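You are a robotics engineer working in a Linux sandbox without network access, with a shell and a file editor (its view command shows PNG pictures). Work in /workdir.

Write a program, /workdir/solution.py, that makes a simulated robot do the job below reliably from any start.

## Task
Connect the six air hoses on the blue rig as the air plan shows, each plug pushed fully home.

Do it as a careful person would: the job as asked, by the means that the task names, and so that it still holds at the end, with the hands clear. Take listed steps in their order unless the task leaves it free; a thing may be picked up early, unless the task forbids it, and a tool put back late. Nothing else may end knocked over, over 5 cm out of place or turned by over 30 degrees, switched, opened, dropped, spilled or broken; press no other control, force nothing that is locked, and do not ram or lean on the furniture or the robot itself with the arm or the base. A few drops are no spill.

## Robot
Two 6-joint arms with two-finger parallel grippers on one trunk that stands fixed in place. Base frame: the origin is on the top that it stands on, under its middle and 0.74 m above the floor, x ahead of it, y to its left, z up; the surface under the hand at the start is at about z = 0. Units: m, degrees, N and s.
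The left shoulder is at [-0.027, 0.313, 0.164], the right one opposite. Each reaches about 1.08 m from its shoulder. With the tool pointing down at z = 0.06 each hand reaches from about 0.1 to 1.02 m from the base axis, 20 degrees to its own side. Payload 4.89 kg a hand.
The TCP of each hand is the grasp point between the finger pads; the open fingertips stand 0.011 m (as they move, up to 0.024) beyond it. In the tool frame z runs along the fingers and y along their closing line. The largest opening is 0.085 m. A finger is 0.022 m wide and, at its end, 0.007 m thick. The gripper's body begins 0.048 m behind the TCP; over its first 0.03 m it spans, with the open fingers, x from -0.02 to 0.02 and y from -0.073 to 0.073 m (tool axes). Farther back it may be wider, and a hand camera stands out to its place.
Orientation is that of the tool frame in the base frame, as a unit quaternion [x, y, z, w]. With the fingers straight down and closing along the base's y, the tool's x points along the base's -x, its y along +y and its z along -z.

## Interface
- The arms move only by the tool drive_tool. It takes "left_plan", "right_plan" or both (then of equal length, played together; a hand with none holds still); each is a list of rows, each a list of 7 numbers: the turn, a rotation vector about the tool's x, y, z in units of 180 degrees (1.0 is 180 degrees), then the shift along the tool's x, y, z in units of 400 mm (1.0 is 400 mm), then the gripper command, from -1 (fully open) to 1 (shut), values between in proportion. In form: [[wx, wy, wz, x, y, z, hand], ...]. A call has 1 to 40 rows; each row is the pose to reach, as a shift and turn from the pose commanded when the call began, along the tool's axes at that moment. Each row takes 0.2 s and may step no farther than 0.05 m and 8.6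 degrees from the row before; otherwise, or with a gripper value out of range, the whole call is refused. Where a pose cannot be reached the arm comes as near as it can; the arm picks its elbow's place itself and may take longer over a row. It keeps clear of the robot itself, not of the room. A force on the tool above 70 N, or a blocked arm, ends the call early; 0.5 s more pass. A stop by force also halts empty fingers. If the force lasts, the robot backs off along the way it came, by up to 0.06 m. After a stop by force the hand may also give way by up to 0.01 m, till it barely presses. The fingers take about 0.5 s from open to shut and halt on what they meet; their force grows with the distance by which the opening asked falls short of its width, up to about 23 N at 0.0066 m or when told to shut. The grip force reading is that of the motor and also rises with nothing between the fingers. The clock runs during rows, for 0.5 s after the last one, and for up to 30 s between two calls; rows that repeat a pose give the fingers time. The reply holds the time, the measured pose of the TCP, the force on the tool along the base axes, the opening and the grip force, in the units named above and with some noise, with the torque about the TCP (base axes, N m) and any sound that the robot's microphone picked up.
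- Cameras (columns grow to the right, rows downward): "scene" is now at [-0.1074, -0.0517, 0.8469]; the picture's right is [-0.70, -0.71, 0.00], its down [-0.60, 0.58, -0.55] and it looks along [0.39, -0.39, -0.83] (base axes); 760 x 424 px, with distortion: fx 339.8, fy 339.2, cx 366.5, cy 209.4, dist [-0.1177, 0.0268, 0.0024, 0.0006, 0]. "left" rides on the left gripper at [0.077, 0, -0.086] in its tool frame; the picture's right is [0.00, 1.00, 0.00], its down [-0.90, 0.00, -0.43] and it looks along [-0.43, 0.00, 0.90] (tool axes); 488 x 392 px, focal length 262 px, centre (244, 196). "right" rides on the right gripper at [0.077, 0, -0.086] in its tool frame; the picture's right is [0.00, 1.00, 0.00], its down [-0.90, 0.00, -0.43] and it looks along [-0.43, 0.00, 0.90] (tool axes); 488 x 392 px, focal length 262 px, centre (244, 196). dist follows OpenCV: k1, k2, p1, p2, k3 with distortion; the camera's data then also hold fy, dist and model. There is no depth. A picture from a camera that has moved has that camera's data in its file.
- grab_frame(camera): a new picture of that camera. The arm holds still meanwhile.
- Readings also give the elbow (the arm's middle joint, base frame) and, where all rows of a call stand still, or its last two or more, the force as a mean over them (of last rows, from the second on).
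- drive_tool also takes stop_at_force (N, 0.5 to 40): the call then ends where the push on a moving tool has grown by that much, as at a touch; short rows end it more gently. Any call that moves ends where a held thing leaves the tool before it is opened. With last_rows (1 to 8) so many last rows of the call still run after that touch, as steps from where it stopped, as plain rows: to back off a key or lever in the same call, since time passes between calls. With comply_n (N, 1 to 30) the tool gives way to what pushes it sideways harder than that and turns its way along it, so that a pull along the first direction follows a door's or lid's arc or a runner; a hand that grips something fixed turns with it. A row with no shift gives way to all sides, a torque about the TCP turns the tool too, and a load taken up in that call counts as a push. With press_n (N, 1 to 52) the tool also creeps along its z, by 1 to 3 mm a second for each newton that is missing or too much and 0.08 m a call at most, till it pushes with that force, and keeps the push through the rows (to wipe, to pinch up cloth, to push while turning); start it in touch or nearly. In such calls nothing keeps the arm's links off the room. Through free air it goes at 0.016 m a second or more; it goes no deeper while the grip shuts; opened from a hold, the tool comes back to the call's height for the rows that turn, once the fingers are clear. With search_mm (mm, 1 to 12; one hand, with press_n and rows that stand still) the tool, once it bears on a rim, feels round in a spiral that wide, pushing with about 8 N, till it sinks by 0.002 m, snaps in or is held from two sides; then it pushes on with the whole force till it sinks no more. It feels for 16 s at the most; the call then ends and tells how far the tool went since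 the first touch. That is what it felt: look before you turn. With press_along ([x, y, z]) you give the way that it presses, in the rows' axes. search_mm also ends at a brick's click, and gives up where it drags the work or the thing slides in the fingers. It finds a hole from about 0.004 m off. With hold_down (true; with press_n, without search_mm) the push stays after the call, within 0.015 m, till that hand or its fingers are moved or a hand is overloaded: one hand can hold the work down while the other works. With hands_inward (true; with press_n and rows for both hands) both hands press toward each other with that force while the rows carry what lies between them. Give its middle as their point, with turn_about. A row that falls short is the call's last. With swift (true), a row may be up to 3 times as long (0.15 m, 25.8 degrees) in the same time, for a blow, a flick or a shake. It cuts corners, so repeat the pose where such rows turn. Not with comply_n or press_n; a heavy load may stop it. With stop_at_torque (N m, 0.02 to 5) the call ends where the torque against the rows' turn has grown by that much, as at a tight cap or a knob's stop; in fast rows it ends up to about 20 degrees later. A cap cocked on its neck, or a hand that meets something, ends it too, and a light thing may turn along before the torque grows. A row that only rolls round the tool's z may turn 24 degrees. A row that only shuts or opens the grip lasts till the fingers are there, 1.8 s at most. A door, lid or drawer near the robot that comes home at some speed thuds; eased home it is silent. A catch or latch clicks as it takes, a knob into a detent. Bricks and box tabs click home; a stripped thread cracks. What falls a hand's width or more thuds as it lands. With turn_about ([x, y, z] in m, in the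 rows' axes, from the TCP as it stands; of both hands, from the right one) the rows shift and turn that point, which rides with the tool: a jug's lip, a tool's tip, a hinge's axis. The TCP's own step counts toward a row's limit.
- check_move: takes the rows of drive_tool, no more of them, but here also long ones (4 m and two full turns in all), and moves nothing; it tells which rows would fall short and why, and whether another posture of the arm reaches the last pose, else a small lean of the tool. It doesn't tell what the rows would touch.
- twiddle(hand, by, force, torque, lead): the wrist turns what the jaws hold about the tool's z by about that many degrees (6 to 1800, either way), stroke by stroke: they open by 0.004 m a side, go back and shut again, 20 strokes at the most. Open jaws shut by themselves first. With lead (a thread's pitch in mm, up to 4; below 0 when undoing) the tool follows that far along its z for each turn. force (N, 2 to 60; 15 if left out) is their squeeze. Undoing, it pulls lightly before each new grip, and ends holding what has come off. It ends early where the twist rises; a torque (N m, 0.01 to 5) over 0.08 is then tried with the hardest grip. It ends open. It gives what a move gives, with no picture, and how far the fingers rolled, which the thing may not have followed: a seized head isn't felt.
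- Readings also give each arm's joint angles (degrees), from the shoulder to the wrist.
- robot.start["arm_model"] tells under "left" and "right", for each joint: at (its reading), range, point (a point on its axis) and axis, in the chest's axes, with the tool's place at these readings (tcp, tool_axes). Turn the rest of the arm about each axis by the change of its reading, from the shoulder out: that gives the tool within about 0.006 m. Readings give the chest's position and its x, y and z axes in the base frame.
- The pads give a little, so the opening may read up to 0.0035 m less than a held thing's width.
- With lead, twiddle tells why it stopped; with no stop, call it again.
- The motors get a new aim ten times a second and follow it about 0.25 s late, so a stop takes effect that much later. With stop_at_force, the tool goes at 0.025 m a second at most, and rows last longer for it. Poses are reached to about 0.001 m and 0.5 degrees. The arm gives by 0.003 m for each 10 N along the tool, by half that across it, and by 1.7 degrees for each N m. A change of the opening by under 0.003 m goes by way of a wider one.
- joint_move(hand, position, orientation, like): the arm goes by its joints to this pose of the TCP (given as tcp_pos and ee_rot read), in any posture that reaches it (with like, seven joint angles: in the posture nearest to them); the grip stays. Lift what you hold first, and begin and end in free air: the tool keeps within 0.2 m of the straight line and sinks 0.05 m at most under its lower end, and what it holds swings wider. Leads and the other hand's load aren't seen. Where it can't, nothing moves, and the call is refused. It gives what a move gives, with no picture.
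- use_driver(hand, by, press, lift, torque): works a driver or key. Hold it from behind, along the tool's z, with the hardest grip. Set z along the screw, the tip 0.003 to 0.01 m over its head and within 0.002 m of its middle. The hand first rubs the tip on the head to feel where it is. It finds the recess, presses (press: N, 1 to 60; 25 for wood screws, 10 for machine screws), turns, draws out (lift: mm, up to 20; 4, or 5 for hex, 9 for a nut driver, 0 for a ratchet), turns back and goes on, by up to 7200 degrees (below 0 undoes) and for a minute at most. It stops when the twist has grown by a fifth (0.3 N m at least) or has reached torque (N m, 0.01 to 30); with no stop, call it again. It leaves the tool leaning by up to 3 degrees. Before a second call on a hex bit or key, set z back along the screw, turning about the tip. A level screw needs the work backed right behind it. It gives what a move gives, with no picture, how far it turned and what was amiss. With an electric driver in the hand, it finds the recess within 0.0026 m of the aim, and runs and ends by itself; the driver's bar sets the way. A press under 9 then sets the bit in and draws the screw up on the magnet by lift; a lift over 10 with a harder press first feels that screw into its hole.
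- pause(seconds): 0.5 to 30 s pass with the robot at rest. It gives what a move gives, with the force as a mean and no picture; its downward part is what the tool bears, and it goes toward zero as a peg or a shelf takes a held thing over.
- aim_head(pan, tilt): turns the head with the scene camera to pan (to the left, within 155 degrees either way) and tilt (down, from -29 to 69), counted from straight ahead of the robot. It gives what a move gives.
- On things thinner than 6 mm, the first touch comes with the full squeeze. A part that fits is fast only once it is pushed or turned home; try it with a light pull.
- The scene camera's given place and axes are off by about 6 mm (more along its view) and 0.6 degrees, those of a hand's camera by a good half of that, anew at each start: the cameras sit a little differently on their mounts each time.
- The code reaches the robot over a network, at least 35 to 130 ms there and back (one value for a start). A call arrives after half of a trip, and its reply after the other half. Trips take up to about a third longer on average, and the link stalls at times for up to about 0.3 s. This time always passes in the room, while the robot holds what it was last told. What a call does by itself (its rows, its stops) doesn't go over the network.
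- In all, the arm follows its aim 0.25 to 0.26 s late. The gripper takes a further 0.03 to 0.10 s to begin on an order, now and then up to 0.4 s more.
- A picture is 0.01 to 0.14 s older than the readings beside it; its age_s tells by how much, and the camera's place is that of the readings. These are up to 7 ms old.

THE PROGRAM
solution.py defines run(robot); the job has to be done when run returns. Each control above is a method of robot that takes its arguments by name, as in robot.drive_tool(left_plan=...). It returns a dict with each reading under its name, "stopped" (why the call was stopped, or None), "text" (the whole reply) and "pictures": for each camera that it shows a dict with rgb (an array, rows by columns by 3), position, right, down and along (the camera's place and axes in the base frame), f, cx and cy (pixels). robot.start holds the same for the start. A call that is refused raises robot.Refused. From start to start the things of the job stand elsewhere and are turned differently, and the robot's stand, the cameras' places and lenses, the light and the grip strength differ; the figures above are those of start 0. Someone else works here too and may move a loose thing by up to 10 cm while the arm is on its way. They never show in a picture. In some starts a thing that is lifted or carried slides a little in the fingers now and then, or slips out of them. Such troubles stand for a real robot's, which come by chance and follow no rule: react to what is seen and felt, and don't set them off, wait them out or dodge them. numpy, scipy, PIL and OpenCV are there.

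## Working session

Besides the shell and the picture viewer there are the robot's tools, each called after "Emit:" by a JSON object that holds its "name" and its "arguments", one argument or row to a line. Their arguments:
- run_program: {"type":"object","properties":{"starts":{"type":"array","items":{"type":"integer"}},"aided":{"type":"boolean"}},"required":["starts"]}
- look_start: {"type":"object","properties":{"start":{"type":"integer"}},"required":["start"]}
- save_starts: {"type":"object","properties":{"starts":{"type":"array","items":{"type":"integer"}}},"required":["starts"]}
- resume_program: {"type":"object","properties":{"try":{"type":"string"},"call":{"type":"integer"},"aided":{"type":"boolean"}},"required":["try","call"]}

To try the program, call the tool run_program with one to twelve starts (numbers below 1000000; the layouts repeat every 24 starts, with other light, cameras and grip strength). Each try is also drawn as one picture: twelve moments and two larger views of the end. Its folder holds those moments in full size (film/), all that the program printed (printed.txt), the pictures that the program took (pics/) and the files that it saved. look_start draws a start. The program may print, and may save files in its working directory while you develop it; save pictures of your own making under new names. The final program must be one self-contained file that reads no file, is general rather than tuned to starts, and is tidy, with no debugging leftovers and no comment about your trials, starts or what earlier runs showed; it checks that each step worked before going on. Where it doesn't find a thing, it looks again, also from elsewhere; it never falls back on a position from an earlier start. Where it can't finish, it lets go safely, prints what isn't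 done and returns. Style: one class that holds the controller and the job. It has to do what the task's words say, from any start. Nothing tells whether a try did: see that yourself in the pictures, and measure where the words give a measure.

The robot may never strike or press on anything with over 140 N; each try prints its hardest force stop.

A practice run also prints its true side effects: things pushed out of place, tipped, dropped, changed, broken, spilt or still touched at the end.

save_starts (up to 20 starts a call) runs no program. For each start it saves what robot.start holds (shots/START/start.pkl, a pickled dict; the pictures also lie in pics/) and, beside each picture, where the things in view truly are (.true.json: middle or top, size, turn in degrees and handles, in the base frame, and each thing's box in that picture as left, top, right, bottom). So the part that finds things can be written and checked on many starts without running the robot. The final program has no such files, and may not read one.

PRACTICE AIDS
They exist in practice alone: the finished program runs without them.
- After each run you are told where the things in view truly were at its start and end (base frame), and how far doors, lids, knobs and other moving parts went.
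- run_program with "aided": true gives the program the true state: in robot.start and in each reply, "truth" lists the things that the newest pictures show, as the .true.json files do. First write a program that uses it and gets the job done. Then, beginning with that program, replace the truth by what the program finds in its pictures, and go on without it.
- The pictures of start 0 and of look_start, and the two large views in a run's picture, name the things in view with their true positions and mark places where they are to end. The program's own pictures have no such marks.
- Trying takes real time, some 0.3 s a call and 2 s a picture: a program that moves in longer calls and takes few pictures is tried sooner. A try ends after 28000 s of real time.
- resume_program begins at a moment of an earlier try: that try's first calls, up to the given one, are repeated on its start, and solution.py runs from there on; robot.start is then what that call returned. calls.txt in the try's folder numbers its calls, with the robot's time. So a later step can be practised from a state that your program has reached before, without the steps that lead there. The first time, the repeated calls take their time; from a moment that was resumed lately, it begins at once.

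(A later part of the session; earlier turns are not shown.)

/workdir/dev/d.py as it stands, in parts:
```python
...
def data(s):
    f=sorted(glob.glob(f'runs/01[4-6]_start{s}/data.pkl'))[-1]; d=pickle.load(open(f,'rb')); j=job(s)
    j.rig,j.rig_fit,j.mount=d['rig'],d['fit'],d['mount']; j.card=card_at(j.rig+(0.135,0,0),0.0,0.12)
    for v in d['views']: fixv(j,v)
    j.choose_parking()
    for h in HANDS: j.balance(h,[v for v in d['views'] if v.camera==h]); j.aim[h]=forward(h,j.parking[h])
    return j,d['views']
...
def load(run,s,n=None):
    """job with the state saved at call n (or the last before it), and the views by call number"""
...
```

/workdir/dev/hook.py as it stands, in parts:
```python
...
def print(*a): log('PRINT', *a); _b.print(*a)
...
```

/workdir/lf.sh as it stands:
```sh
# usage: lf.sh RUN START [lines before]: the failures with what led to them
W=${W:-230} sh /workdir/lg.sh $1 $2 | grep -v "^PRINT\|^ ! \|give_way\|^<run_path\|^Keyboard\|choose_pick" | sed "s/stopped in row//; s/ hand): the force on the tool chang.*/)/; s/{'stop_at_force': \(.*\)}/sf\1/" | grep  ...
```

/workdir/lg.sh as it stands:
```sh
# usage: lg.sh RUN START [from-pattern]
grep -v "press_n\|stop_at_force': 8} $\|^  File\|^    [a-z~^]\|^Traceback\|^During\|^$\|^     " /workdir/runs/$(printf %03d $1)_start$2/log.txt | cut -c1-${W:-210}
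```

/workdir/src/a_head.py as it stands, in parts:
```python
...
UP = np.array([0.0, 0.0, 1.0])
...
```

```bash
cd /workdir; cat dev/x6.py | head -70; for s in 10 11 16; do echo "--- $s"; W=260 sh lg.sh 43 $s | grep -A40 "^== black" | tail -22 | grep "PECK\|PRESS\|push_home\|NOSNAP\|#\(.*\)rows\|CHECK"; done
```

```text
def foot_grips(s, side):
    hand = HANDS[side < 0]; card = s.card
    back, azimuth, lean, roll = np.reshape(np.meshgrid((0.04, 0.06, 0.08, 0.1), (60, 90, 120, 135), np.radians((15, 30, 45, 60)), np.arange(0, 360, 45)), (4, -1))
    out = heading(azimuth) * (1, side, 1) @ card.axes.T
    rots = frame(-out * np.sin(lean)[:, None] - UP * np.cos(lean)[:, None], out) @ frame(UP, heading(roll))
    tips = card.place + np.column_stack([back, side * (CARD_SIDE - 0.014) + 0 * back, 0.003 + 0.011 * np.abs(rots[:, 2, 0]) + 0.007 * np.abs(rots[:, 2, 1])]) @ card.axes.T
    points = tips - finger_reach(0) * rots[..., 2]
    way = np.array([0 * UP, 0.01 * UP, 0.01 * UP + side * 0.05 * card.axes[:, 1]])
    q = inverse(hand, points[:, None] + way, rots[:, None])
    box = card.box; card.box = (box[0], 0.012, *box[2:])
    m = s.margins(hand, q, 0.001, other=s.parking[OTHER[hand]]); card.box = box
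    m[:, :, 0] += 0.004; m[:, :, 11] = 1
    room = m.min((1, 2)); order = np.argsort(-(np.minimum(room, 0.008) - 0.01 * lean - 0.03 * back))
    return hand, [(room[k].round(3), back[k], azimuth[k], np.degrees(lean[k]).round(), roll[k], m[k].min(0).argmin()) for k in order[:5]], points[order[0]] + way, rots[order[0]], q[order[0]]
class Done(BaseException): pass
def hold_card(s, side):
    hand, info, points, rot, q = foot_grips(s, side); log(info[0])
    s.use(hand, 0.0); s.go(hand, q[2], 0.02)
    log('in', s.line(hand, points[1], rot, step=0.01, stop_at_force=4), s.line(hand, points[0] - 0.006 * UP, step=0.002, stop_at_force=5), s.aim[hand][0] - points[0])
    p, r = s.aim[hand]
    s.drive({hand: (np.tile(p, (8, 1)), np.tile(r, (8, 1, 1)))}, press_n=40, press_along=(-r[2]).tolist(), hold_down=True)
    log('pressed', s.state['text'][:900], s.aim[hand][0] - points[0], s.look(hand).n)
    return hand
HoseJob.hold_card = hold_card
def pull_free(s, hand, colour, side, views):
    _, point, way = s.corner_run(colour, side, views, -0.008, np.arange(0.004, 0.06, 0.002), np.arange(110, 211, 5), 0.02)
    goal, other = s.by_corner(side, -0.02, -0.075, 0.006)[0], s.joints(OTHER[hand])
    handles = [plug_at(colour, point + 0.047 * along, along, tail=0.1) for along in (way, -way)]
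    options = [option for handle in handles for option in s.grasps(hand, handle, "hose", s.strewn(handle), other)]
    for option in options:
        p, rot = forward(hand, option.q)
        room = s.clearance(hand, inverse(hand, p + np.linspace(0, goal - point, 6), rot[None]), gap=GRASP_GAP)
        option.cost += s.misses(option) + (room < 0).sum() + 6 * rot[2, 2]
    s.take(min(options, key=lambda option: option.cost), views); del s.held[hand]
    p0 = s.aim[hand][0]; o = OTHER[hand]; po = s.pose(o)[0]; d = goal - point; n = int(np.linalg.norm(d) / 0.003); rot = s.aim[hand][1]
    log('inset', CARD_SIDE - side * (point - s.card.place) @ s.card.axes[:, 1])
    for k in range(1, n + 1):
        s.line(hand, p0 + d * k / n, rot, hold=2); st = s.state; F = np.array(st.get(hand + '_mean force', st[hand + '_contact_force']))
        v = s.look(hand) if k % 4 == 0 else None
        log('X', k, 'went %.1f' % (1000 * np.linalg.norm(s.aim[hand][0] - p0)), 'F', F, 'Fo', st[o + '_contact_force'], 'do', ((s.pose(o)[0] - po) * 1000).round(1), st[hand + '_finger_gap'], bool(st['stopped']), v and v.n)
        s.aim[hand] = (p0 + d * k / n, rot) if not st['stopped'] else s.aim[hand]
        if np.linalg.norm(F) > 48 or st[hand + '_finger_gap'] < 0.002: break
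    s.line(hand, gap=0.024); s.aim[hand] = s.pose(hand); s.line(hand, s.aim[hand][0] + (-0.03, 0, 0.09), stop_at_force=5); log('end', s.look(hand).n, s.look(o).n)
    raise Done
HoseJob.pull_free = pull_free
def run(robot):
    import traceback
    robot = Spy(robot); j = HoseJob(robot)
    try: j.prepare()
    except BaseException: log(traceback.format_exc()[-300:])
    finally: dump(j)
    log('done %.0f s' % (_time.time() - robot.t0), j.seated)
--- 10
  push_home #442 2 True (0 s)
   #443 left rows 2 t 1890 F [-0.85, -1.38, 5.38] gap 0.024  
   #444 left rows 3 t 1892 F [-0.9, -6.5, -1.2] gap 0.0235 {'stop_at_force': 8} ['stopped in row 3 (left hand): the force on the tool changed ']
   #465 left rows 7 t 1983 F [3.8, -1.0, 0.9] gap 0.0138 {'stop_at_force': 6} 
PECK LIFT UP l sleeve lean62 f+1 c1.02 from47 True [[-1.7, 0.3, 2.5], [-1.8, -0.2, 7.5]] alpha 28/1.0
   #466 left rows 4 t 1985 F [3.5, -2.0, 3.6] gap 0.0138 {'stop_at_force': 15} 
PRESS h 18.2 F0 [3.5, -2.0, 3.6] -> went 18.8 F [-0.4, 0.4, 1.1] True True
  push_home #467 LIFT UP True (0 s)
CHECK [] views [472, 474, 476, 478] ['orange 0.009/0.096', 'yellow 0.012/0.002', 'red 0.020/0.004', 'green 0.014/0.007', 'blue 0.012/0.005', 'black 0.014/0.002']
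--- 11
   #579 right rows 14 t 2351 F [-0.5, 1.2, 1.2] gap 0.0141 {'stop_at_force': 3.25} ['stopped in row 11 (right hand): the force on the tool change']
   #580 right rows 8 t 2352 F [-1.0, 0.8, 2.1] gap 0.0141 {'stop_at_force': 6} ['stopped in row 4 (right hand): the force on the tool changed']
   #581 right rows 14 t 2355 F [-0.5, -0.5, 1.2] gap 0.0141 {'stop_at_force': 3.5} ['stopped in row 11 (right hand): the force on the tool change']
   #582 right rows 7 t 2357 F [-1.2, 0.4, 1.6] gap 0.0141 {'stop_at_force': 6} ['stopped in row 3 (right hand): the force on the tool changed']
   #583 right rows 14 t 2360 F [-1.1, 0.7, 1.3] gap 0.0141 {'stop_at_force': 3.75} ['stopped in row 14 (right hand): the force on the tool change']
PECK LIFT UP r sleeve lean63 f+1 c1.06 from289 True [[-0.8, -0.4, 0.8], [-2.8, 0.6, 1.9], [-2.7, 0.5, 1.8], [-3.7, -0.3, 2.4], [-3.5, -0.7, 2.4], [-4.9, 0.9, 8.2]] alpha -3/1.0
   #584 right rows 4 t 2362 F [-3.0, 1.1, 5.7] gap 0.0141 {'stop_at_force': 15} 
PRESS h 17.9 F0 [-3.0, 1.1, 5.7] -> went 19.6 F [-0.7, 0.6, 0.4] True True
  push_home #585 LIFT UP True (0 s)
CHECK [] views [591, 593, 595, 597] ['orange 0.003/0.027', 'yellow 0.012/0.006', 'red 0.018/0.073', 'green 0.011/0.106', 'blue 0.043/0.024', 'black 0.007/0.083']
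--- 16
   #546 left rows 17 t 2332 F [0.2, 1.0, 0.2] gap 0.0136 {'stop_at_force': 3.25} ['stopped in row 8 (left hand): the force on the tool changed ']
   #547 left rows 17 t 2336 F [-0.2, 1.4, 0.1] gap 0.0136 {'stop_at_force': 3.5} ['stopped in row 16 (left hand): the force on the tool changed']
   #548 left rows 5 t 2337 F [-1.2, 2.8, 3.4] gap 0.0136 {'stop_at_force': 6} 
PECK 4 l sleeve lean62 f+1 c1.78 from58 True [[0.1, 0.7, -2.8], [-2.1, 0.0, -3.2], [2.8, -0.1, 4.5], [2.7, 0.1, 6.9]] alpha 1/1.0
   #549 left rows 4 t 2339 F [0.9, 6.6, 11.8] gap 0.0136 {'stop_at_force': 15} 
PRESS h 19.6 F0 [0.9, 6.6, 11.8] -> went 4.0 F [1.5, 5.8, 1.4] False True
NOSNAP 4 l sleeve lean62 f+1 c1.78 from58 model shoulder [0.0009 0.0019 0.0157] F [1.5, 5.8, 1.4] T [0.01, 0.11, -0.04] stopped in row 8 (left hand): the force on the tool changed by as much as was asked; the commanded pose now lies on the row's line, as far a
PRESS h 15.6 F0 [0.6, 0.4, -0.1] -> went 14.0 F [-3.4, -0.6, 19.4] True False
  push_home #555 4 True (0 s)
```

```bash
cd /workdir; for s in 10 11 16; do echo "--- $s"; W=300 sh lg.sh 43 $s | grep -B7 -A5 "push_home #[0-9]* 2 True" | cut -c1-260; done; grep -l "black hose plug" runs/043_start10/* | head
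```

```text
--- 10
  carry #435 c0.81 (0 of 100) ('2',) l [0.373 0.055 0.17 ] [ 0.   -0.01 -1.  ] r [ 0.481 -0.015  0.247] [ 0.98 -0.2  -0.02] twist 11 (3 s)
   #438 left rows 14 t 1879 F [0.2, -0.3, 1.4] gap 0.014 {'stop_at_force': 3.25} ['stopped in row 7 (left hand): the force on the tool changed ']
   #439 left rows 15 t 1882 F [0.2, 0.1, 2.4] gap 0.014 {'stop_at_force': 3.5} ['stopped in row 11 (left hand): the force on the tool changed']
   #440 left rows 9 t 1884 F [-2.2, -1.8, 5.8] gap 0.014 {'stop_at_force': 6} 
PECK 2 l sleeve lean40 f+1 c0.78 from346 True [[-0.8, -0.2, 0.4], [-3.0, 0.2, -1.1], [-0.0, -0.2, 0.8], [0.6, -0.5, 6.5]] alpha 20/1.0
   #441 left rows 4 t 1885 F [-2.7, -0.1, 9.4] gap 0.014 {'stop_at_force': 15} 
PRESS h 16.9 F0 [-2.7, -0.1, 9.4] -> went 14.1 F [-4.8, 0.0, 9.2] True True
  push_home #442 2 True (0 s)
   #443 left rows 2 t 1890 F [-0.85, -1.38, 5.38] gap 0.024  
   #444 left rows 3 t 1892 F [-0.9, -6.5, -1.2] gap 0.0235 {'stop_at_force': 8} ['stopped in row 3 (left hand): the force on the tool changed ']
  give_way #445 left side [ 0.13  0.64 -0.75] tool [0.99 0.12 0.  ] (0 s)
== black #446 t 1902
  carry #448 c1.23 (0 of 16)  r [ 0.466 -0.056  0.221] [-0.07 -0.77 -0.63] twist 15 (0 s)
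--- 11
== black #550 t 2227
  carry #551 c3.06 (0 of 100) ('2',) l [ 0.514 -0.075  0.248] [0.32 0.94 0.08] r [ 0.426 -0.293  0.172] [ 0. -0. -1.] twist -13 (1 s)
   #554 right rows 15 t 2258 F [0.1, 0.8, 0.7] gap 0.0137 {'stop_at_force': 3.25} ['stopped in row 10 (right hand): the force on the tool change']
   #555 right rows 9 t 2260 F [-1.0, 1.3, 3.4] gap 0.0137 {'stop_at_force': 6} 
PECK 2 r sleeve lean48 f+1 c2.70 from63 True [[-1.6, 0.1, -1.2], [1.0, 0.2, 0.5], [1.4, 0.4, 6.5]] alpha 122/1.0
   #556 right rows 4 t 2261 F [-1.4, 1.5, 8.0] gap 0.0137 {'stop_at_force': 15} 
PRESS h 17.0 F0 [-1.4, 1.5, 8.0] -> went 15.0 F [-1.3, 1.3, 2.5] True True
  push_home #557 2 True (0 s)
== black #560 t 2274
  carry #562 c1.32 (0 of 16)  l [ 0.456 -0.245  0.283] [-0.37  0.79 -0.49] twist 29 (0 s)
  find_plugs #566 black: [ 0.4628 -0.2501  0.2829] [-0.46  0.82 -0.34] 0.82 | [ 0.49   -0.252   0.2784] [ 0.34  0.81 -0.48] 0.55 (1 s)
  sight_plug #566 [564, 566] truth [[0.423, -0.294, 0.073, -8.0, 0], [0.462, -0.252, 0.284, -141.0, 74]] (2 s)
  offer inward z 0.43 error [ 0.007 -0.005  0.   ] angle 11 2
--- 16
   #463 left rows 14 t 2016 F [0.4, 0.5, 1.2] gap 0.0139 {'stop_at_force': 3.25} ['stopped in row 8 (left hand): the force on the tool changed ']
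   #464 left rows 15 t 2018 F [0.3, 0.2, 3.0] gap 0.0139 {'stop_at_force': 3.5} ['stopped in row 9 (left hand): the force on the tool changed ']
   #465 left rows 15 t 2022 F [0.9, 0.4, 3.6] gap 0.0139 {'stop_at_force': 3.75} ['stopped in row 13 (left hand): the force on the tool changed']
   #466 left rows 7 t 2024 F [-0.6, -0.2, 5.2] gap 0.0139 {'stop_at_force': 6} 
PECK 2 l sleeve lean40 f-1 c0.78 from30 True [[-0.6, -0.0, 0.4], [-3.2, 0.3, -1.1], [1.0, -0.3, -0.8], [-1.1, -1.1, 2.3], [-1.3, -0.8, 6.8]] alpha -3/1.0
   #467 left rows 4 t 2025 F [-2.0, -3.6, 9.2] gap 0.0139 {'stop_at_force': 15} 
PRESS h 16.9 F0 [-2.0, -3.6, 9.2] -> went 13.3 F [-0.5, -1.3, 10.0] True True
  push_home #468 2 True (0 s)
   #469 left rows 2 t 2030 F [0.32, -0.62, 3.73] gap 0.0244  
== black #471 t 2038
  carry #473 c1.49 (0 of 16)  r [0.203 0.051 0.256] [-0.7  -0.69 -0.18] twist 164 (0 s)
  find_plugs #477 black: [0.2028 0.0506 0.256 ] [-0.71 -0.69 -0.16] 0.88 | [0.1867 0.0573 0.2246] [-0.73 -0.62 -0.28] 0.46 (1 s)
  sight_plug #477 [475, 477] truth [[0.373, 0.056, 0.074, -173.0, 0], [0.204, 0.051, 0.257, 114.0, 80]] (1 s)
runs/043_start10/data.pkl
runs/043_start10/state0039.pkl
runs/043_start10/state0048.pkl
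runs/043_start10/state0059.pkl
runs/043_start10/state0069.pkl
runs/043_start10/state0085.pkl
runs/043_start10/state0096.pkl
runs/043_start10/state0104.pkl
runs/043_start10/state0115.pkl
runs/043_start10/state0130.pklgrep: runs/043_start10/film: Is a directory
grep: runs/043_start10/pics: Is a directory
```

```bash
cd /workdir; cat dev/d.py dev/sh2.py; cat > tmp/z1.py <<'EOF'
import pickle,sys,glob,numpy as np
for d in sorted(glob.glob('runs/0[34][0-9]_start*')):
    try: V=pickle.load(open(d+'/data.pkl','rb'))
    except Exception: continue
    rig=V['rig']; out={}
    if rig is None: continue
    P={"1": (0.069, 0.110, 0.070), "2": (0.069, 0.066, 0.070), "3": (0.069, 0.022, 0.070),"4": (0.069, -0.022, 0.070), "5": (0.069, -0.066, 0.070), "6": (0.069, -0.110, 0.070),"KNOCK": (-0.012, 0.070, 0.054), "BLOW": (-0.012, -0.064, 0.054),"LIFT UP": (-0.089, 0.099, 0.044), "LIFT DOWN": (-0.089, 0.045, 0.044),"GATE OPEN": (-0.089, -0.037, 0.044), "GATE SHUT": (-0.089, -0.091, 0.044)}
    for v in V['views']:
        for t in v.truth or []:
            if t['name'].endswith('hose plug'):
                c=np.array(t['centre'])
                for k,p in P.items():
                    e=c-rig-p
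                    if np.hypot(*e[:2])<0.004 and -0.003<e[2]<0.02:
                        h=round(e[2]*1000,1); L=out.setdefault(k,[])
                        if not L or abs(L[-1][1]-h)>0.3: L.append((v.n,h))
    odd={k:L for k,L in out.items() if any(h>1.6 for n,h in L)}
    if odd: print(d,odd)
EOF
python3 tmp/z1.py
```

```text
import os; os.environ["OPENBLAS_NUM_THREADS"]="1"
import pickle,sys,time,os,glob
os.chdir('/workdir/tmp'); exec(''.join(open(f).read() for f in sorted(glob.glob('/workdir/src/*.py')))); os.chdir('/workdir')
np.set_printoptions(precision=4, suppress=True, linewidth=200)
class R: pass
def job(s):
    r=R(); r.start=pickle.load(open(f'shots/{s%24}/start.pkl','rb')); return HoseJob(r)
def fixv(j,v):
    v.clear=v.clear.astype(np.float32)/255; h,w=v.clear.shape; v.maps={}
    v.to_robot=cv2.resize(v.to_robot.astype(np.float32)/127,(w,h),interpolation=cv2.INTER_NEAREST) if hasattr(v,'to_robot') else v.clear*2
    px=np.stack(np.meshgrid(np.arange(1.5,w,4),np.arange(1.5,h,4)),-1)
    v.range=cv2.resize(j.sight_range(v.pos,rays(v,px)).astype(np.float32),(w,h))
def data(s):
    f=sorted(glob.glob(f'runs/01[4-6]_start{s}/data.pkl'))[-1]; d=pickle.load(open(f,'rb')); j=job(s)
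    j.rig,j.rig_fit,j.mount=d['rig'],d['fit'],d['mount']; j.card=card_at(j.rig+(0.135,0,0),0.0,0.12)
    for v in d['views']: fixv(j,v)
    j.choose_parking()
    for h in HANDS: j.balance(h,[v for v in d['views'] if v.camera==h]); j.aim[h]=forward(h,j.parking[h])
    return j,d['views']
STARTS=[0,2,6,7,8,12,13,14,21]
_D={}
def load(run,s,n=None):
    """job with the state saved at call n (or the last before it), and the views by call number"""
    f=f'runs/{run:03d}_start{s}'
    if f not in _D: _D[f]=pickle.load(open(f+'/data.pkl','rb'))
    d=_D[f]; j=job(s)
    st=sorted(glob.glob(f+'/state*.pkl')); st=[x for x in st if n is None or int(x[-8:-4])<=n][-1]
    vars(j).update(pickle.load(open(st,'rb')))
    if j.card is None: j.card=card_at(j.rig+(0.135,0,0),0.0,0.12)
    V={}
    for v in d['views']:
        if v.clear.dtype==np.uint8:
            j.place(v,j.mount[v.camera]); fixv(j,v)
        V[v.n]=v
    j.overview=[V[i] for i in (sum(j.overview.values(),[]) if isinstance(j.overview,dict) else j.overview) if i in V]
    return j,V
def truth(v,name): return [t for t in v.truth or [] if t['name']==name]
def crop(v,p,r=50,z=3,marks=()):
    c=project(v,p); M=np.array([[z,0,z*(r-c[0])],[0,z,z*(r-c[1])]]); im=cv2.warpAffine(v.rgb,M,(2*r*z,2*r*z),flags=cv2.INTER_CUBIC)[...,::-1].copy()
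    cl=cv2.warpAffine(v.clear,M,(2*r*z,2*r*z)); im[(cl>0.3)&(cl<0.7)]=(0,255,255)
    for m in marks:
        q=(project(v,m)@M[:,:2].T+M[:,2]).reshape(-1,2)
        for a in q: cv2.circle(im,tuple(np.round(a).astype(int).tolist()),2,(255,0,255),-1)
    cv2.putText(im,str(v.n),(5,15),0,0.5,(0,255,255),1); return im
def sheet(ims,cols,out='tmp/m.png'):
    ims=list(ims)
    while len(ims)%cols: ims.append(ims[0]*0)
    cv2.imwrite(out,np.vstack([np.hstack(ims[i:i+cols]) for i in range(0,len(ims),cols)]))
import pickle,cv2,numpy as np,sys
from types import SimpleNamespace
run=int(sys.argv[1]); ims=[]; D={}
for a in sys.argv[2:]:
    s,ns=a.split(':'); s=int(s)
    d=pickle.load(open('/workdir/runs/%03d_start%d/data.pkl'%(run,s),'rb')); V={v.n:v for v in d['views']}
    for n in map(int,ns.split(',')):
        n=max(k for k in V if k<=n); im=V[n].rgb[...,::-1].copy(); cv2.putText(im,'s%d %d %s'%(s,n,V[n].camera),(5,18),0,0.6,(0,255,255),2); ims.append(im)
while len(ims)%3: ims.append(ims[0]*0)
cv2.imwrite('/workdir/tmp/m.png',np.vstack([np.hstack(ims[i:i+3]) for i in range(0,len(ims),3)]))
runs/031_start8 {'3': [(294, np.float64(2.0))]}
runs/034_start14 {'6': [(233, np.float64(2.0))], '1': [(372, np.float64(4.0))]}
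runs/034_start21 {'5': [(86, np.float64(8.0)), (92, np.float64(1.0))]}
runs/034_start6 {'5': [(89, np.float64(1.0)), (167, np.float64(2.0))]}
runs/035_start13 {'GATE SHUT': [(367, np.float64(11.0)), (375, np.float64(1.0))]}
runs/035_start14 {'BLOW': [(88, np.float64(10.0)), (94, np.float64(1.0))]}
runs/035_start17 {'BLOW': [(87, np.float64(10.0)), (92, np.float64(11.0)), (101, np.float64(1.0))], '2': [(418, np.float64(14.0)), (451, np.float64(2.0))]}
runs/035_start2 {'1': [(421, np.float64(1.0)), (523, np.float64(2.0))], '2': [(451, np.float64(15.0)), (460, np.float64(19.0)), (496, np.float64(14.0))]}
runs/035_start21 {'2': [(374, np.float64(11.0)), (636, np.float64(12.0)), (641, np.float64(18.0)), (678, np.float64(15.0))]}
runs/035_start4 {'BLOW': [(77, np.float64(2.0))], 'GATE SHUT': [(129, np.float64(10.0)), (137, np.float64(1.0))]}
runs/035_start7 {'KNOCK': [(414, np.float64(13.0))]}
runs/035_start8 {'3': [(264, np.float64(9.0)), (291, np.float64(8.0))]}
runs/039_start1 {'6': [(367, np.float64(1.0)), (466, np.float64(7.0))]}
runs/039_start2 {'2': [(603, np.float64(16.0))]}
runs/043_start10 {'2': [(450, np.float64(3.0))]}
runs/043_start11 {'1': [(364, np.float64(7.0)), (369, np.float64(4.0)), (376, np.float64(3.0)), (405, np.float64(1.0))], '2': [(564, np.float64(3.0))]}
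runs/043_start15 {'2': [(537, np.float64(12.0)), (542, np.float64(5.0)), (549, np.float64(4.0)), (561, np.float64(20.0))]}
runs/043_start16 {'2': [(475, np.float64(4.0))], '4': [(551, np.float64(15.0)), (567, np.float64(1.0))]}
runs/043_start20 {'LIFT UP': [(484, np.float64(6.0)), (489, np.float64(3.0)), (605, np.float64(1.0))]}
runs/043_start5 {'2': [(522, np.float64(2.0))], '5': [(628, np.float64(2.0))]}
```

View /workdir/runs/043_start3/film.png

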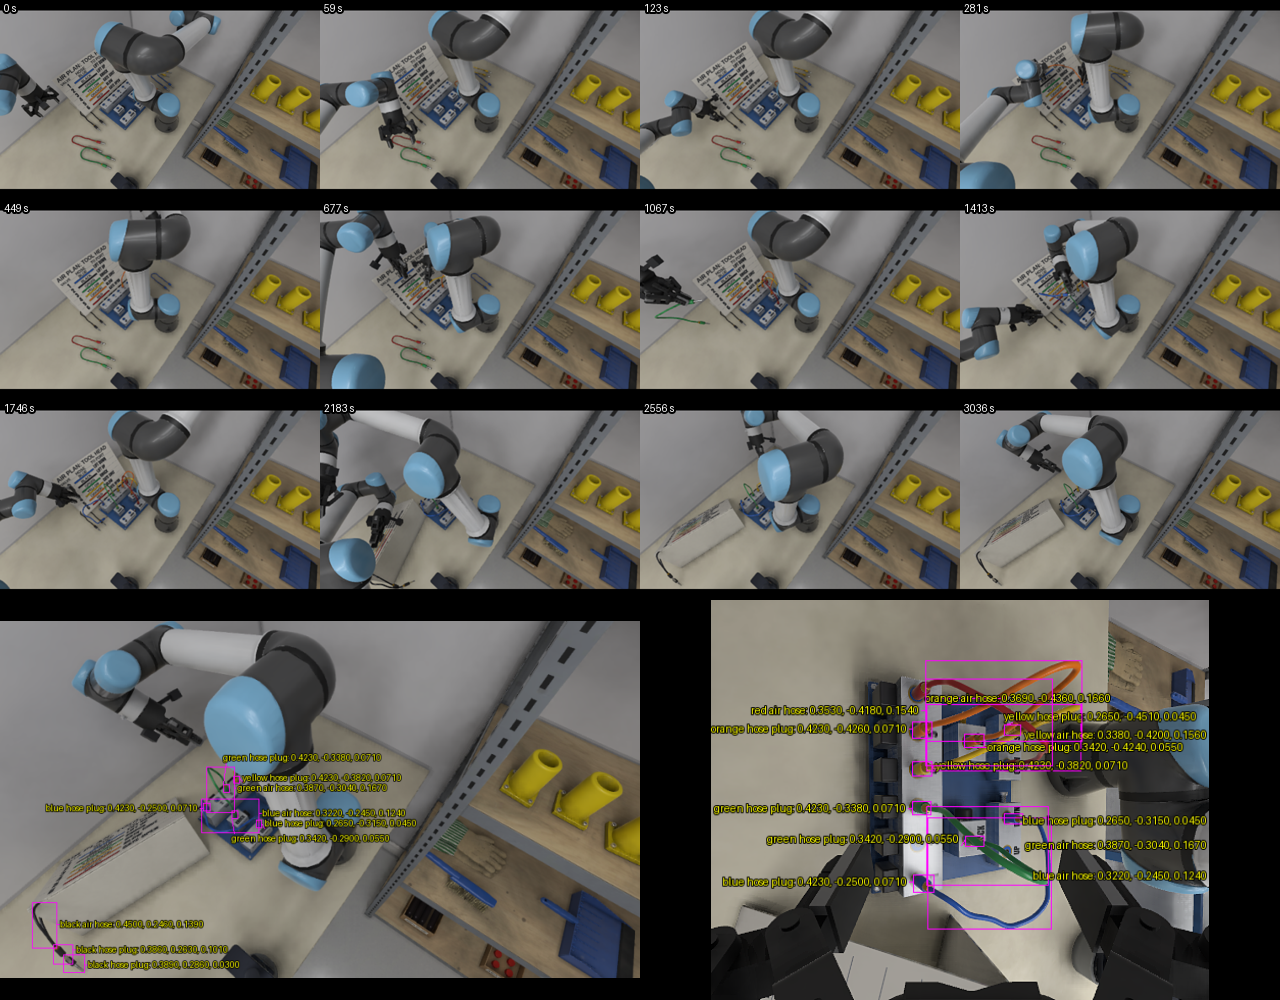

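```bash
cd /workdir; W=200 sh lg.sh 43 3 | sed "s/stopped in row//; s/ hand): the force on the tool chang.*/)/; s/{'stop_at_force': \(.*\)}/sf\1/" | grep -v "^PRINT\|^ ! " | awk '/^== black/{f=1} f' | head -70; grep -n "passed\|BLOCK" runs/043_start3/log.txt | cut -c1-330 | head
```

```text
== black #477 t 1871
  choose_pick #477 black r stem lean-25 f+1 c0.78 from180 fitter left (9 s)
  find_plugs #483 black: [ 0.3726 -0.1704  0.007 ] [-1.    0.01  0.  ] 0.98 | [ 0.3723 -0.1242  0.007 ] [-1.  0.  0.] 0.98 (1 s)
  sight_lying #483 under [] truth [[0.373, -0.123, 0.007, -90.0, 90], [0.374, -0.169, 0.007, -90.0, 90]] (11 s)
  choose_pick #483 black r stem lean-25 f+1 c0.73 from180 fitter left (0 s)
  take #489 r stem lean-25 f+1 c0.73 from180 gap 0.0066 (0 s)
== black #489 t 1919
  carry #491 c0.97 (0 of 16)  r [ 0.293 -0.037  0.488] [-0.05 -1.    0.03] twist 0 (1 s)
  find_plugs #497 black: [0.2413 0.0392 0.367 ] [ 0.82  0.33 -0.46] 0.30 (1 s)
  find_plugs #499 black:  (2 s)
  sight_plug #499 None truth [[0.28, -0.038, 0.491, -159.0, 85], [0.354, -0.082, 0.351, 65.0, 88]] (4 s)
  find_plugs #507 black: [ 0.3607 -0.0801  0.3553] [ 0.62 -0.76 -0.19] 0.60 | [ 0.3391 -0.0937  0.3218] [ 0.41 -0.82 -0.41] 0.54 (7 s)
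  search_held #507 True (9 s)
  find_plugs #513 black: [ 0.3581 -0.0845  0.3484] [ 0.67 -0.74  0.  ] 0.93 | [ 0.3394 -0.0932  0.3101] [ 0.56 -0.77 -0.29] 0.51 (1 s)
  sight_plug #513 [510, 513] truth [[0.28, -0.038, 0.491, -161.0, 84], [0.357, -0.084, 0.349, 67.0, 87]] (2 s)
  offer inward z -0.90 error [ 0.048 -0.126  0.08 ] angle 69 2
 !!  the black hose is no longer there
== black #517 t 2063
   #520 right rows 10 t 2098 F [0.7, 1.4, -2.6] gap 0.0066 sf10 
  carry #520 c0.82 (0 of 16)  r [0.373 0.098 0.473] [-0.26 -0.79  0.55] twist 0 (0 s)
   #522 left rows 13 t 2126 F [0.1, -0.6, 3.1] gap 0.026 sf10 [' 9 (left)
  give_way #523 left side [ 0.61 -0.49 -0.63] tool [ 0.69 -0.72 -0.  ] (0 s)
   #525 left rows 40 t 2140 F [0.4, 0.7, 0.6] gap 0.0262  [' 14 (right hand): the held thing left the tool']
  give_way #525 left side [0. 0. 0.] tool [0. 0. 0.] (0 s)
   #526 left rows 13 t 2142 F [1.1, -0.3, 0.7] gap 0.0262 sf8 [' 4 (left)
  give_way #526 left side [0. 0. 0.] tool [0. 0. 0.] (0 s)
   #529 left rows 19 t 2158 F [-1.1, 0.0, -0.2] gap 0.0262 sf10 [' 6 (left hand): the arm was blocked (hand on s']
BLOCK  6 (left hand): the arm was blocked (hand on something outside); the commanded pose is now the measured one | q [ 37.6  37.   83.    1.4  84.4 116.1] tcp [0.23   0.0899 0.3349] aim
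  give_way #529 left side [0. 0. 0.] tool [0. 0. 0.] (0 s)
   #531 left rows 15 t 2168 F [1.7, 0.5, -0.4] gap 0.0262 sf10 [' 4 (left)
  give_way #531 left side [0. 0. 0.] tool [0. 0. 0.] (0 s)
   #534 left rows 11 t 2184 F [0.7, -0.4, 1.0] gap 0.0262  [' 4 (left hand): the force on the tool passed i']
BLOCK  4 (left hand): the force on the tool passed its limit at 70 N (the readings are from after the stop); the commanded pose is now the measured one | q [ 42.1  48.2  65.9  -0.4  79.7
  give_way #534 left side [0. 0. 0.] tool [0. 0. 0.] (0 s)
   #536 left rows 11 t 2193 F [1.3, -0.4, 2.5] gap 0.0202  [' 6 (left hand): the force on the tool passed i']
BLOCK  6 (left hand): the force on the tool passed its limit at 102 N (the readings are from after the stop); the commanded pose is now the measured one | q [ 38.1  41.1  66.   24.9  76.
  give_way #537 left side [ 0.04 -0.23 -0.97] tool [ 0.58 -0.82 -0.02] (0 s)
   #539 left rows 3 t 2201 F [1.4, -0.5, 4.5] gap 0.0201  [' 3 (left hand): the force on the tool passed i']
BLOCK  3 (left hand): the force on the tool passed its limit at 91 N (the readings are from after the stop); the commanded pose is now the measured one | q [40.2 46.7 55.9 20.4 70.8 97.6
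  give_way #540 left side [ 0.09 -0.13 -0.99] tool [ 0.18 -0.98 -0.01] (0 s)
   #542 left rows 7 t 2212 F [0.5, 0.2, 2.4] gap 0.0258 sf10 [' 3 (left)
  give_way #543 left side [ 0.52  0.79 -0.32] tool [-0.95 -0.32 -0.  ] (0 s)
   #544 left rows 10 t 2215 F [0.5, 0.8, 0.9] gap 0.0264 sf8 [' 4 (left)
  give_way #544 left side [0. 0. 0.] tool [0. 0. 0.] (0 s)
   #545 left rows 12 t 2217 F [-0.7, -1.4, 3.2] gap 0.0258 sf8 [' 3 (left)
  give_way #546 left side [ 0.45  0.53 -0.72] tool [-0.69 -0.72  0.01] (0 s)
   #547 left rows 9 t 2220 F [0.4, -0.3, -0.5] gap 0.0263 sf8 [' 3 (left)
  give_way #547 left side [0. 0. 0.] tool [0. 0. 0.] (0 s)
   #548 left rows 9 t 2221 F [1.8, 0.7, 1.1] gap 0.0257 sf8 [' 2 (left)
  give_way #549 left side [ 0.45  0.53 -0.72] tool [-0.69 -0.72 -0.  ] (0 s)
   #550 left rows 12 t 2225 F [0.7, -1.0, 4.0] gap 0.0264 sf8 [' 4 (left)
  give_way #551 left side [0.43 0.86 0.28] tool [-0.96  0.3   0.  ] (0 s)
   #552 left rows 6 t 2228 F [1.2, -0.8, 1.6] gap 0.0262 sf8 [' 4 (left)
  give_way #553 left side [-0.35 -0.79 -0.51] tool [ 0.85 -0.52 -0.  ] (0 s)
  find_plugs #563 black:  (1 s)
  find_plugs #565 black:  (2 s)
  sight_plug #565 None truth [[0.101, 0.142, 0.082, -57.0, 58], [0.139, 0.164, 0.117, -162.0, 34]] (25 s)
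  find_plugs #571 black:  (8 s)
  search_held #571 False (10 s)
  give_up #574 right (0 s)
 !!  the black hose slipped from the right hand
== black #574 t 2314
  find_plugs #581 black:  (1 s)
  find_plugs #581 black:  (3 s)
  find_plugs #600 black: [0.0925 0.1534 0.0046] [-0.63 -0.76 -0.18] 0.54 | [0.067  0.1952 0.0046] [-0.47 -0.87 -0.16] 0.35 (2 s)
  find_plugs #600 black:  (3 s)
  choose_pick #600 black l hose lean0 f+1 c2.75 UNREADY from26 fitter left (8 s)
   #602 left rows 13 t 2388 F [1.0, 2.6, 6.4] gap 0.0849  
  find_plugs #605 black: [0.0119 0.0896 0.0015] [-0.37 -0.84 -0.39] 0.64 | [-0.0184  0.1335  0.003 ] [-0.86 -0.28 -0.41] 0.58 (1 s)
  sight_lying #605 under [] truth [[0.038, 0.096, 0.065, -51.0, 53], [0.048, 0.126, 0.13, -152.0, 45]] (24 s)
281:BLOCK stopped in row 6 (left hand): the arm was blocked (hand on something outside); the commanded pose is now the measured one | q [ 37.6  37.   83.    1.4  84.4 116.1] tcp [0.23   0.0899 0.3349] aim [0.2544 0.0544 0.2408] margins [0.131 0.192 0.147 0.03  0.137 0.592 0.123 0.055 0.067 4.53  0.188] other [ 22.  24.  53.  16.
285:   #534 left rows 11 t 2184 F [0.7, -0.4, 1.0] gap 0.0262  ['stopped in row 4 (left hand): the force on the tool passed i']
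286:BLOCK stopped in row 4 (left hand): the force on the tool passed its limit at 70 N (the readings are from after the stop); the commanded pose is now the measured one | q [ 42.1  48.2  65.9  -0.4  79.7 110. ] tcp [0.2505 0.0092 0.2948] aim [0.0656 0.1266 0.2965] margins [0.109 0.114 0.128 0.016 0.107 0.547 0.06  0.072 0.067 4
288:   #536 left rows 11 t 2193 F [1.3, -0.4, 2.5] gap 0.0202  ['stopped in row 6 (left hand): the force on the tool passed i']
289:BLOCK stopped in row 6 (left hand): the force on the tool passed its limit at 102 N (the readings are from after the stop); the commanded pose is now the measured one | q [ 38.1  41.1  66.   24.9  76.4 115.8] tcp [0.2839 0.0016 0.2378] aim [0.0917 0.1473 0.2028] margins [0.178 0.169 0.144 0.006 0.094 0.59  0.054 0.154 0.106 
291:   #539 left rows 3 t 2201 F [1.4, -0.5, 4.5] gap 0.0201  ['stopped in row 3 (left hand): the force on the tool passed i']
292:BLOCK stopped in row 3 (left hand): the force on the tool passed its limit at 91 N (the readings are from after the stop); the commanded pose is now the measured one | q [40.2 46.7 55.9 20.4 70.8 97.6] tcp [ 0.2883 -0.0523  0.2401] aim [ 0.2775 -0.0545  0.2056] margins [ 0.179  0.165  0.135 -0.001  0.08   0.563  0.044  0.147
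326:   #606 left rows 9 t 2397 F [0.5, -0.7, 3.8] gap 0.0441  ['stopped in row 3 (left hand): the force on the tool passed i']
327:BLOCK stopped in row 3 (left hand): the force on the tool passed its limit at 74 N (the readings are from after the stop); the commanded pose is now the measured one | q [ 53.8  -5.1 115.2  78.9  93.6  29.7] tcp [0.136  0.1148 0.1944] aim [-0.003   0.1385  0.1079] margins [0.165 0.334 0.077 0.242 0.411 0.545 0.404 0.083 0.11
342:   #619 right rows 38 t 2470 F [-0.1, 1.6, 6.9] gap 0.0845  ['stopped in row 36 (right hand): the force on the tool passed']
```

```bash
cd /workdir; cat > lb.sh <<'EOF'
# usage: lb.sh RUN START FROMCALL TOCALL
W=${W:-220} sh /workdir/lg.sh $1 $2 | sed "s/stopped in row//; s/ hand): the force on the tool chang.*/)/; s/{'stop_at_force': \(.*\)}/sf\1/" | grep -v "^PRINT\|^ ! \|give_way\|sf3\.[0-9]* \|sf4\.[0-9]* \|sf5\.[0-9]* " | awk -v a=$3 -v b=$4 '{ if (match($0,/#[0-9]+/)) n=substr($0,RSTART+1,RLENGTH-1)+0; if (n>=a && n<=b) print }'
EOF
sh lb.sh 43 15 440 600
```

```text
  find_plugs #440 black: [0.5434 0.3053 0.211 ] [-0.01  0.44 -0.9 ] 0.60 | [0.5822 0.3207 0.2063] [-0.12  0.41 -0.9 ] 0.51 | [0.5504 0.3541 0.2016] [-0.1  -0.14 -0.98] 0.32 (1 s)
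  sight_plug #440 [437, 440] truth [[0.593, 0.37, 0.44, 166.0, 94], [0.544, 0.305, 0.212, -111.0, 25]] (3 s)
  offer inward z -0.65 error [-0.007  0.005 -0.007] angle 2 2
  take #445 r stem lean20 f+1 c0.95 from230 gap 0.0059 (0 s)
== black #445 t 1777
  carry #447 c1.01 (1 of 100) ('2',) l [ 0.422 -0.293  0.17 ] [-0.  0. -1.] r [ 0.229 -0.344  0.245] [-0.71  0.69  0.11] twist -56 (10 s)
   #457 left rows 9 t 1858 F [0.2, -0.4, 1.6] gap 0.0142 sf6 [' 5 (left)
PECK 2 l sleeve lean30 f-1 c0.71 from352 False [[-1.1, -1.1, 0.7], [-0.0, -0.1, -0.9], [-2.2, -0.1, -1.2], [-0.3, -2.7, -0.7], [3.4, -0.1, -0.3], [-5.3, 0.3, -1.1], [5.5, -0.6, -0.2], [5.5, 1.7, 0.3], [5.1, 2.2, 0.6], [3
NOSNAP 2 l sleeve lean30 f-1 c0.71 from352 model shoulder [0.0018 0.0003 0.03  ] F [-0.6, 0.5, 2.5] T [0.09, 0.04, -0.01]  9 (left)
  push_home #463 2 False (0 s)
 !!  the black plug did not go in
== black #463 t 1873
  carry #464 c1.43 (0 of 100) ('2',) l [ 0.424 -0.293  0.169] [ 0.  0. -1.] r [ 0.423 -0.374  0.297] [ 0.   -0.96 -0.27] twist 35 (2 s)
PECK 2 l sleeve lean30 f-1 c0.71 UNREADY from352 False [[-0.5, -0.2, -0.4], [-3.6, -0.3, -1.0], [1.8, -0.0, -0.5], [0.2, 2.8, -0.1], [-6.5, -0.7, -0.3], [5.1, -0.9, -0.7], [-2.6, 3.5, 0.0], [-2.0, 1.5, -0.1], [-4.8, 0.9,
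NOSNAP 2 l sleeve lean30 f-1 c0.71 UNREADY from352 model shoulder [ 0.0001 -0.0091  0.0309] F [0.9, 1.1, 3.1] T [0.03, 0.06, -0.02]  12 (left)
  push_home #479 2 False (0 s)
 !!  the black plug did not go in
== black #479 t 1928
  carry #480 c0.29 (0 of 16)  l [ 0.416 -0.039  0.237] [ 0.46  0.08 -0.88] r [ 0.339 -0.074  0.428] [-0.99 -0.14 -0.07] twist -28 (0 s)
  give_up #483 left (0 s)
== black #483 t 1953
  carry #485 c1.50 (0 of 16)  r [0.456 0.02  0.442] [ 0.74 -0.55  0.39] twist 0 (0 s)
  find_plugs #491 black:  (1 s)
  find_plugs #493 black:  (1 s)
  sight_plug #493 None truth [[0.178, 0.036, 0.532, -59.0, 124], [0.454, 0.022, 0.445, 147.0, 105]] (10 s)
  find_plugs #500 black: [ 0.4635 -0.0261  0.4381] [ 0.83 -0.44  0.35] 0.42 (6 s)
  search_held #500 True (10 s)
  find_plugs #505 black:  (1 s)
  find_plugs #508 black: [0.4387 0.0051 0.4426] [ 0.99 -0.11  0.1 ] 0.33 (1 s)
  sight_plug #508 None truth [[0.394, 0.062, 0.173, -37.0, 13], [0.455, 0.022, 0.445, 147.0, 105]] (9 s)
 !!  the offered black plug was not seen
== black #508 t 2090
  carry #511 c1.40 (0 of 16)  r [ 0.536 -0.047  0.389] [ 0.74 -0.67 -0.05] twist 0 (0 s)
  find_plugs #521 black: [0.4608 0.0171 0.1626] [-0.01 -0.23 -0.97] 0.49 | [0.4886 0.0484 0.1564] [-0.37 -0.24 -0.89] 0.44 (1 s)
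  find_plugs #526 black: [0.4631 0.0192 0.1622] [ 0.06 -0.16 -0.99] 0.50 | [0.5014 0.0046 0.158 ] [-0.42 -0.08 -0.9 ] 0.37 (1 s)
  sight_plug #526 [514, 521, 526] truth [[0.465, 0.019, 0.164, -40.0, 11], [0.536, -0.047, 0.393, -86.0, 80]] (17 s)
  offer inward z -0.81 error [-0.     0.025 -0.016] angle 17 3
  take #531 l sleeve lean62 f+1 c1.02 from158 gap 0.0141 (0 s)
== black #531 t 2232
  carry #532 c1.03 (0 of 100) ('2',) r [ 0.258 -0.364  0.252] [-0.99 -0.01 -0.13] l [ 0.423 -0.294  0.171] [ 0. -0. -1.] twist -0 (0 s)
PECK 2 l sleeve lean62 f+1 c1.02 from158 True [[-0.8, 0.5, 8.0]] alpha 2/0.6
   #535 left rows 4 t 2261 F [1.3, -3.4, 1.3] gap 0.0137 sf15 
PRESS h 17.2 F0 [1.3, -3.4, 1.3] -> went 9.4 F [-0.2, 1.5, 2.0] False True
NOSNAP 2 l sleeve lean62 f+1 c1.02 from158 model shoulder [ 0.0006 -0.      0.0079] F [-0.2, 1.5, 2.0] T [0.03, 0.15, -0.12]  12 (left)
PRESS h 7.8 F0 [0.4, -0.4, 1.1] -> went 7.5 F [1.7, 2.9, 14.2] False False
NOSNAP 2 l sleeve lean62 f+1 c1.02 from158 model shoulder [ 0.0007 -0.     -0.0008] F [1.7, 2.9, 14.2] T [0.12, 0.09, -0.01] None
  push_home #543 2 False (0 s)
 !!  the black plug did not go in
== black #543 t 2274
  carry #544 c1.46 (0 of 100) ('2',) r [ 0.467 -0.426  0.281] [-0.39 -0.86 -0.32] l [ 0.424 -0.293  0.169] [-0.01 -0.   -1.  ] twist 19 (1 s)
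PECK 2 l sleeve lean62 f+1 c1.02 UNREADY from158 True [[-1.1, -0.5, 6.9]] alpha 81/0.6
PRESS h 15.8 F0 [0.2, 0.5, 1.4] -> went 17.5 F [-1.1, 1.1, 11.8] False False
NOSNAP 2 l sleeve lean62 f+1 c1.02 UNREADY from158 model shoulder [ 0.0003 -0.0003 -0.0015] F [-1.1, 1.1, 11.8] T [-0.08, -0.03, 0.02] None
  push_home #550 2 False (0 s)
 !!  the black plug did not go in
   #551 right rows 20 t 2313 F [1.7, -0.6, 1.3] gap 0.0059 sf4 [' 20 (right)
   #552 right rows 2 t 2314 F [3.06, -1.45, 1.67] gap 0.0234  
  give_up #554 right (0 s)
   #555 left rows 12 t 2326 F [-0.1, 0.4, -1.7] gap 0.0136 sf4 [' 9 (left)
  give_up #558 left (0 s)
  set_down #558  (0 s)
== black #558 t 2334
  find_plugs #565 black:  (1 s)
  find_plugs #565 black: [ 0.4235 -0.2962  0.0894] [-0.08 -0.04 -1.  ] 0.51 | [ 0.4433 -0.284   0.0974] [ 0.71  0.44 -0.55] 0.45 | [ 0.4218 -0.3641  0.0901] [ 0.43  0.16 -0.89] 0.37 (3 s)
  choose_pick #565 black r sleeve lean62 f+1 c1.77 from337 fitter right (12 s)
  find_plugs #571 black:  (0 s)
  find_plugs #571 black: [ 0.4042 -0.3826  0.0684] [ 0.01  0.13 -0.99] 0.49 | [ 0.418  -0.3669  0.0899] [ 0.08  0.05 -1.  ] 0.47 | [ 0.4268 -0.2919  0.0774] [ 0.37  0.36 -0.86] 0.42 | [ 0.4297 -0.2856  0.0879] [ 0.27  0.
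 !!  the black hose is not where it was
== black #571 t 2373
  find_plugs #591 black:  (2 s)
  find_plugs #591 black:  (4 s)
 !!  the black hose was not found
== black #591 t 2410
```

```bash
cd /workdir; W=200 sh lb.sh 43 20 250 400 | head -60
```

```text
  find_plugs #252 red: [ 0.2364 -0.0055  0.2741] [-0.82  0.57 -0.01] 0.95 | [ 0.2408 -0.0015  0.2401] [-0.74  0.58 -0.35] 0.49 (1 s)
  sight_plug #252 [250, 252] truth [] (1 s)
  offer inward z -1.00 error [0.002 0.003 0.001] angle 3 2
  take #257 r sleeve lean62 f+1 c0.95 from346 gap 0.0141 (1 s)
   #259 left rows 3 t 1062 F [-0.3, -0.6, 0.6] gap 0.0239 sf8 ['thud']
== red #260 t 1068
  carry #262 c0.46 (0 of 4) ('GATE OPEN',) r [ 0.165 -0.099  0.146] [ 0. -0. -1.] twist 5 (1 s)
PECK GATE OPEN r sleeve lean62 f+1 c0.95 from346 True [[-1.0, 0.9, 7.2]] alpha -5/1.0
   #265 right rows 4 t 1090 F [2.4, -3.6, 4.0] gap 0.0141 sf15 
PRESS h 16.8 F0 [2.4, -3.6, 4.0] -> went 17.9 F [-0.2, 0.5, 0.7] True True
  push_home #266 GATE OPEN True (0 s)
== inspect #269
CHECK [] views [271, 273, 275, 277] ['orange 0.003/0.060', 'yellow 0.015/0.003', 'red 0.018/0.002']
== green #277 t 1115
  choose_pick #277 green l sleeve lean62 f+1 c0.37 from359 fitter left (9 s)
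  find_plugs #282 green:  (0 s)
  find_plugs #282 green:  (0 s)
 !!  the green hose is not where it was
== green #282 t 1144
  find_plugs #307 green:  (0 s)
  find_plugs #307 green: [0.1856 0.0164 0.0502] [-0.66  0.66 -0.36] 0.33 (2 s)
  find_plugs #307 blue: [ 0.2718 -0.3868  0.007 ] [-0.95 -0.31  0.  ] 0.97 | [ 0.2575 -0.3431  0.007 ] [-0.95 -0.31 -0.  ] 0.89 (1 s)
  find_plugs #307 black: [0.0579 0.0842 0.007 ] [-0.95  0.31 -0.  ] 0.80 | [0.0738 0.1274 0.007 ] [-0.95  0.33 -0.  ] 0.69 (2 s)
 !!  the green hose was not found
== green #307 t 1195
  find_plugs #333 green:  (0 s)
  find_plugs #333 green: [0.1851 0.0176 0.0496] [-0.73  0.65 -0.2 ] 0.36 (4 s)
  find_plugs #333 blue: [ 0.2718 -0.3868  0.007 ] [-0.95 -0.3   0.  ] 0.98 | [ 0.2576 -0.3429  0.007 ] [-0.95 -0.3   0.  ] 0.96 (2 s)
  find_plugs #333 black: [0.074  0.1275 0.0048] [-0.95  0.31 -0.07] 0.70 | [0.058  0.0844 0.007 ] [-0.96  0.29 -0.  ] 0.56 (2 s)
 !!  the green hose was not found
== green #333 t 1261
  find_plugs #356 green:  (0 s)
  find_plugs #356 green: [0.1846 0.0172 0.048 ] [-0.73  0.64 -0.24] 0.33 (4 s)
  find_plugs #356 blue: [ 0.2718 -0.3867  0.007 ] [-0.95 -0.31  0.  ] 0.96 | [ 0.2574 -0.3429  0.007 ] [-0.95 -0.3   0.  ] 0.86 (1 s)
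  find_plugs #356 black: [0.0736 0.1277 0.0044] [-0.95  0.32 -0.07] 0.67 | [0.0574 0.0848 0.007 ] [-0.95  0.31 -0.  ] 0.55 (2 s)
 !!  the green hose was not found
== green #356 t 1322
  find_plugs #379 green:  (0 s)
  find_plugs #379 green: [0.1851 0.0178 0.0504] [-0.74  0.65 -0.16] 0.46 (5 s)
  find_plugs #379 blue: [ 0.2573 -0.3429  0.007 ] [-0.95 -0.31 -0.  ] 0.88 | [ 0.2718 -0.3865  0.007 ] [-0.95 -0.31  0.  ] 0.83 (2 s)
  find_plugs #379 black: [0.0584 0.0839 0.0034] [-0.96  0.28 -0.1 ] 0.75 | [0.0744 0.1281 0.0047] [-0.94  0.33 -0.06] 0.70 (3 s)
 !!  the green hose was not found
  set_down #379  (0 s)
== blue #379 t 1376
  choose_pick #379 blue l stem lean20 f+1 c0.57 from18 fitter right (10 s)
  find_plugs #386 blue: [ 0.2583 -0.3426  0.007 ] [-0.95 -0.31  0.  ] 0.99 | [ 0.2726 -0.3861  0.007 ] [-0.95 -0.3   0.  ] 0.99 (1 s)
  sight_lying #386 under [] truth [[0.259, -0.343, 0.007, -72.0, 90], [0.273, -0.386, 0.007, -72.0, 90]] (12 s)
  choose_pick #386 blue l stem lean20 f+1 c0.41 from18 fitter right (0 s)
  take #391 l stem lean20 f+1 c0.41 from18 gap 0.0065 (0 s)
== blue #391 t 1428
  carry #393 c0.64 (0 of 16)  l [0.228 0.234 0.468] [0.41 0.91 0.01] twist 0 (0 s)
  find_plugs #397 blue: [0.2336 0.1463 0.2424] [ 0.3   0.33 -0.9 ] 0.84 | [0.2064 0.1467 0.2221] [ 0.58  0.35 -0.73] 0.49 | [0.1846 0.1464 0.2078] [ 0.61  0.36 -0.7 ] 0.49 | [0.1711 0.1459 0.2002] [ 0
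  sight_plug #397 [395, 397] truth [[0.234, 0.146, 0.242, 78.0, 25], [0.227, 0.234, 0.467, 156.0, 92]] (2 s)
  offer inward z -0.36 error [ 0.004  0.001 -0.008] angle 2 2
```

```bash
cd /workdir; cat > tmp/z2.py <<'EOF'
import pickle,sys,numpy as np
run,s,col=int(sys.argv[1]),int(sys.argv[2]),sys.argv[3]
V=pickle.load(open('runs/%03d_start%d/data.pkl'%(run,s),'rb'))['views']; last=None
for v in V:
    for t in v.truth or []:
        if t['name']==col+' air hose':
            P=np.array(t['corners'])
            if last is None or np.abs(P-last).max()>0.01: print(v.n,v.camera,P[[0,len(P)//4,len(P)//2,3*len(P)//4,-1]].round(3).tolist()); last=P
EOF
python3 tmp/z2.py 43 20 green; grep "^==" runs/043_start20/log.txt | head -22 | tr '\n' ';'; python3 dev/sh2.py 43 20:271,273,275,277,303,307
```

```text
3 right [[0.083, 0.246, 0.007], [0.083, 0.199, 0.007], [0.222, 0.208, 0.003], [0.228, 0.242, 0.003], [0.228, 0.242, 0.003]]
225 right [[0.213, 0.292, 0.438], [0.327, 0.189, 0.402], [0.327, 0.189, 0.402], [0.213, 0.292, 0.438], [0.213, 0.292, 0.438]]
250 right [[0.179, 0.026, 0.268], [0.304, -0.058, 0.224], [0.304, -0.056, 0.216], [0.179, 0.026, 0.268], [0.179, 0.026, 0.268]]
252 right [[0.179, 0.026, 0.268], [0.304, -0.059, 0.226], [0.304, -0.059, 0.226], [0.179, 0.026, 0.268], [0.179, 0.026, 0.268]]
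271 right [[0.208, -0.002, 0.056], [0.29, -0.128, 0.073], [0.303, -0.105, 0.084], [0.208, -0.002, 0.056], [0.208, -0.002, 0.056]]
== orange #43 t 94;== orange #52 t 141;== orange #65 t 253;== orange #72 t 305;== orange #80 t 341;== orange #85 t 387;== orange #100 t 477;== orange #108 t 520;== orange #123 t 576;== inspect #133;== yellow #141 t 631;== yellow #150 t 662;== yellow #164 t 730;== yellow #174 t 771;== yellow #192 t 828;== inspect #204;== red #212 t 883;== red #221 t 919;== red #235 t 979;== red #246 t 1024;== red #260 t 1068;== inspect #269;
```

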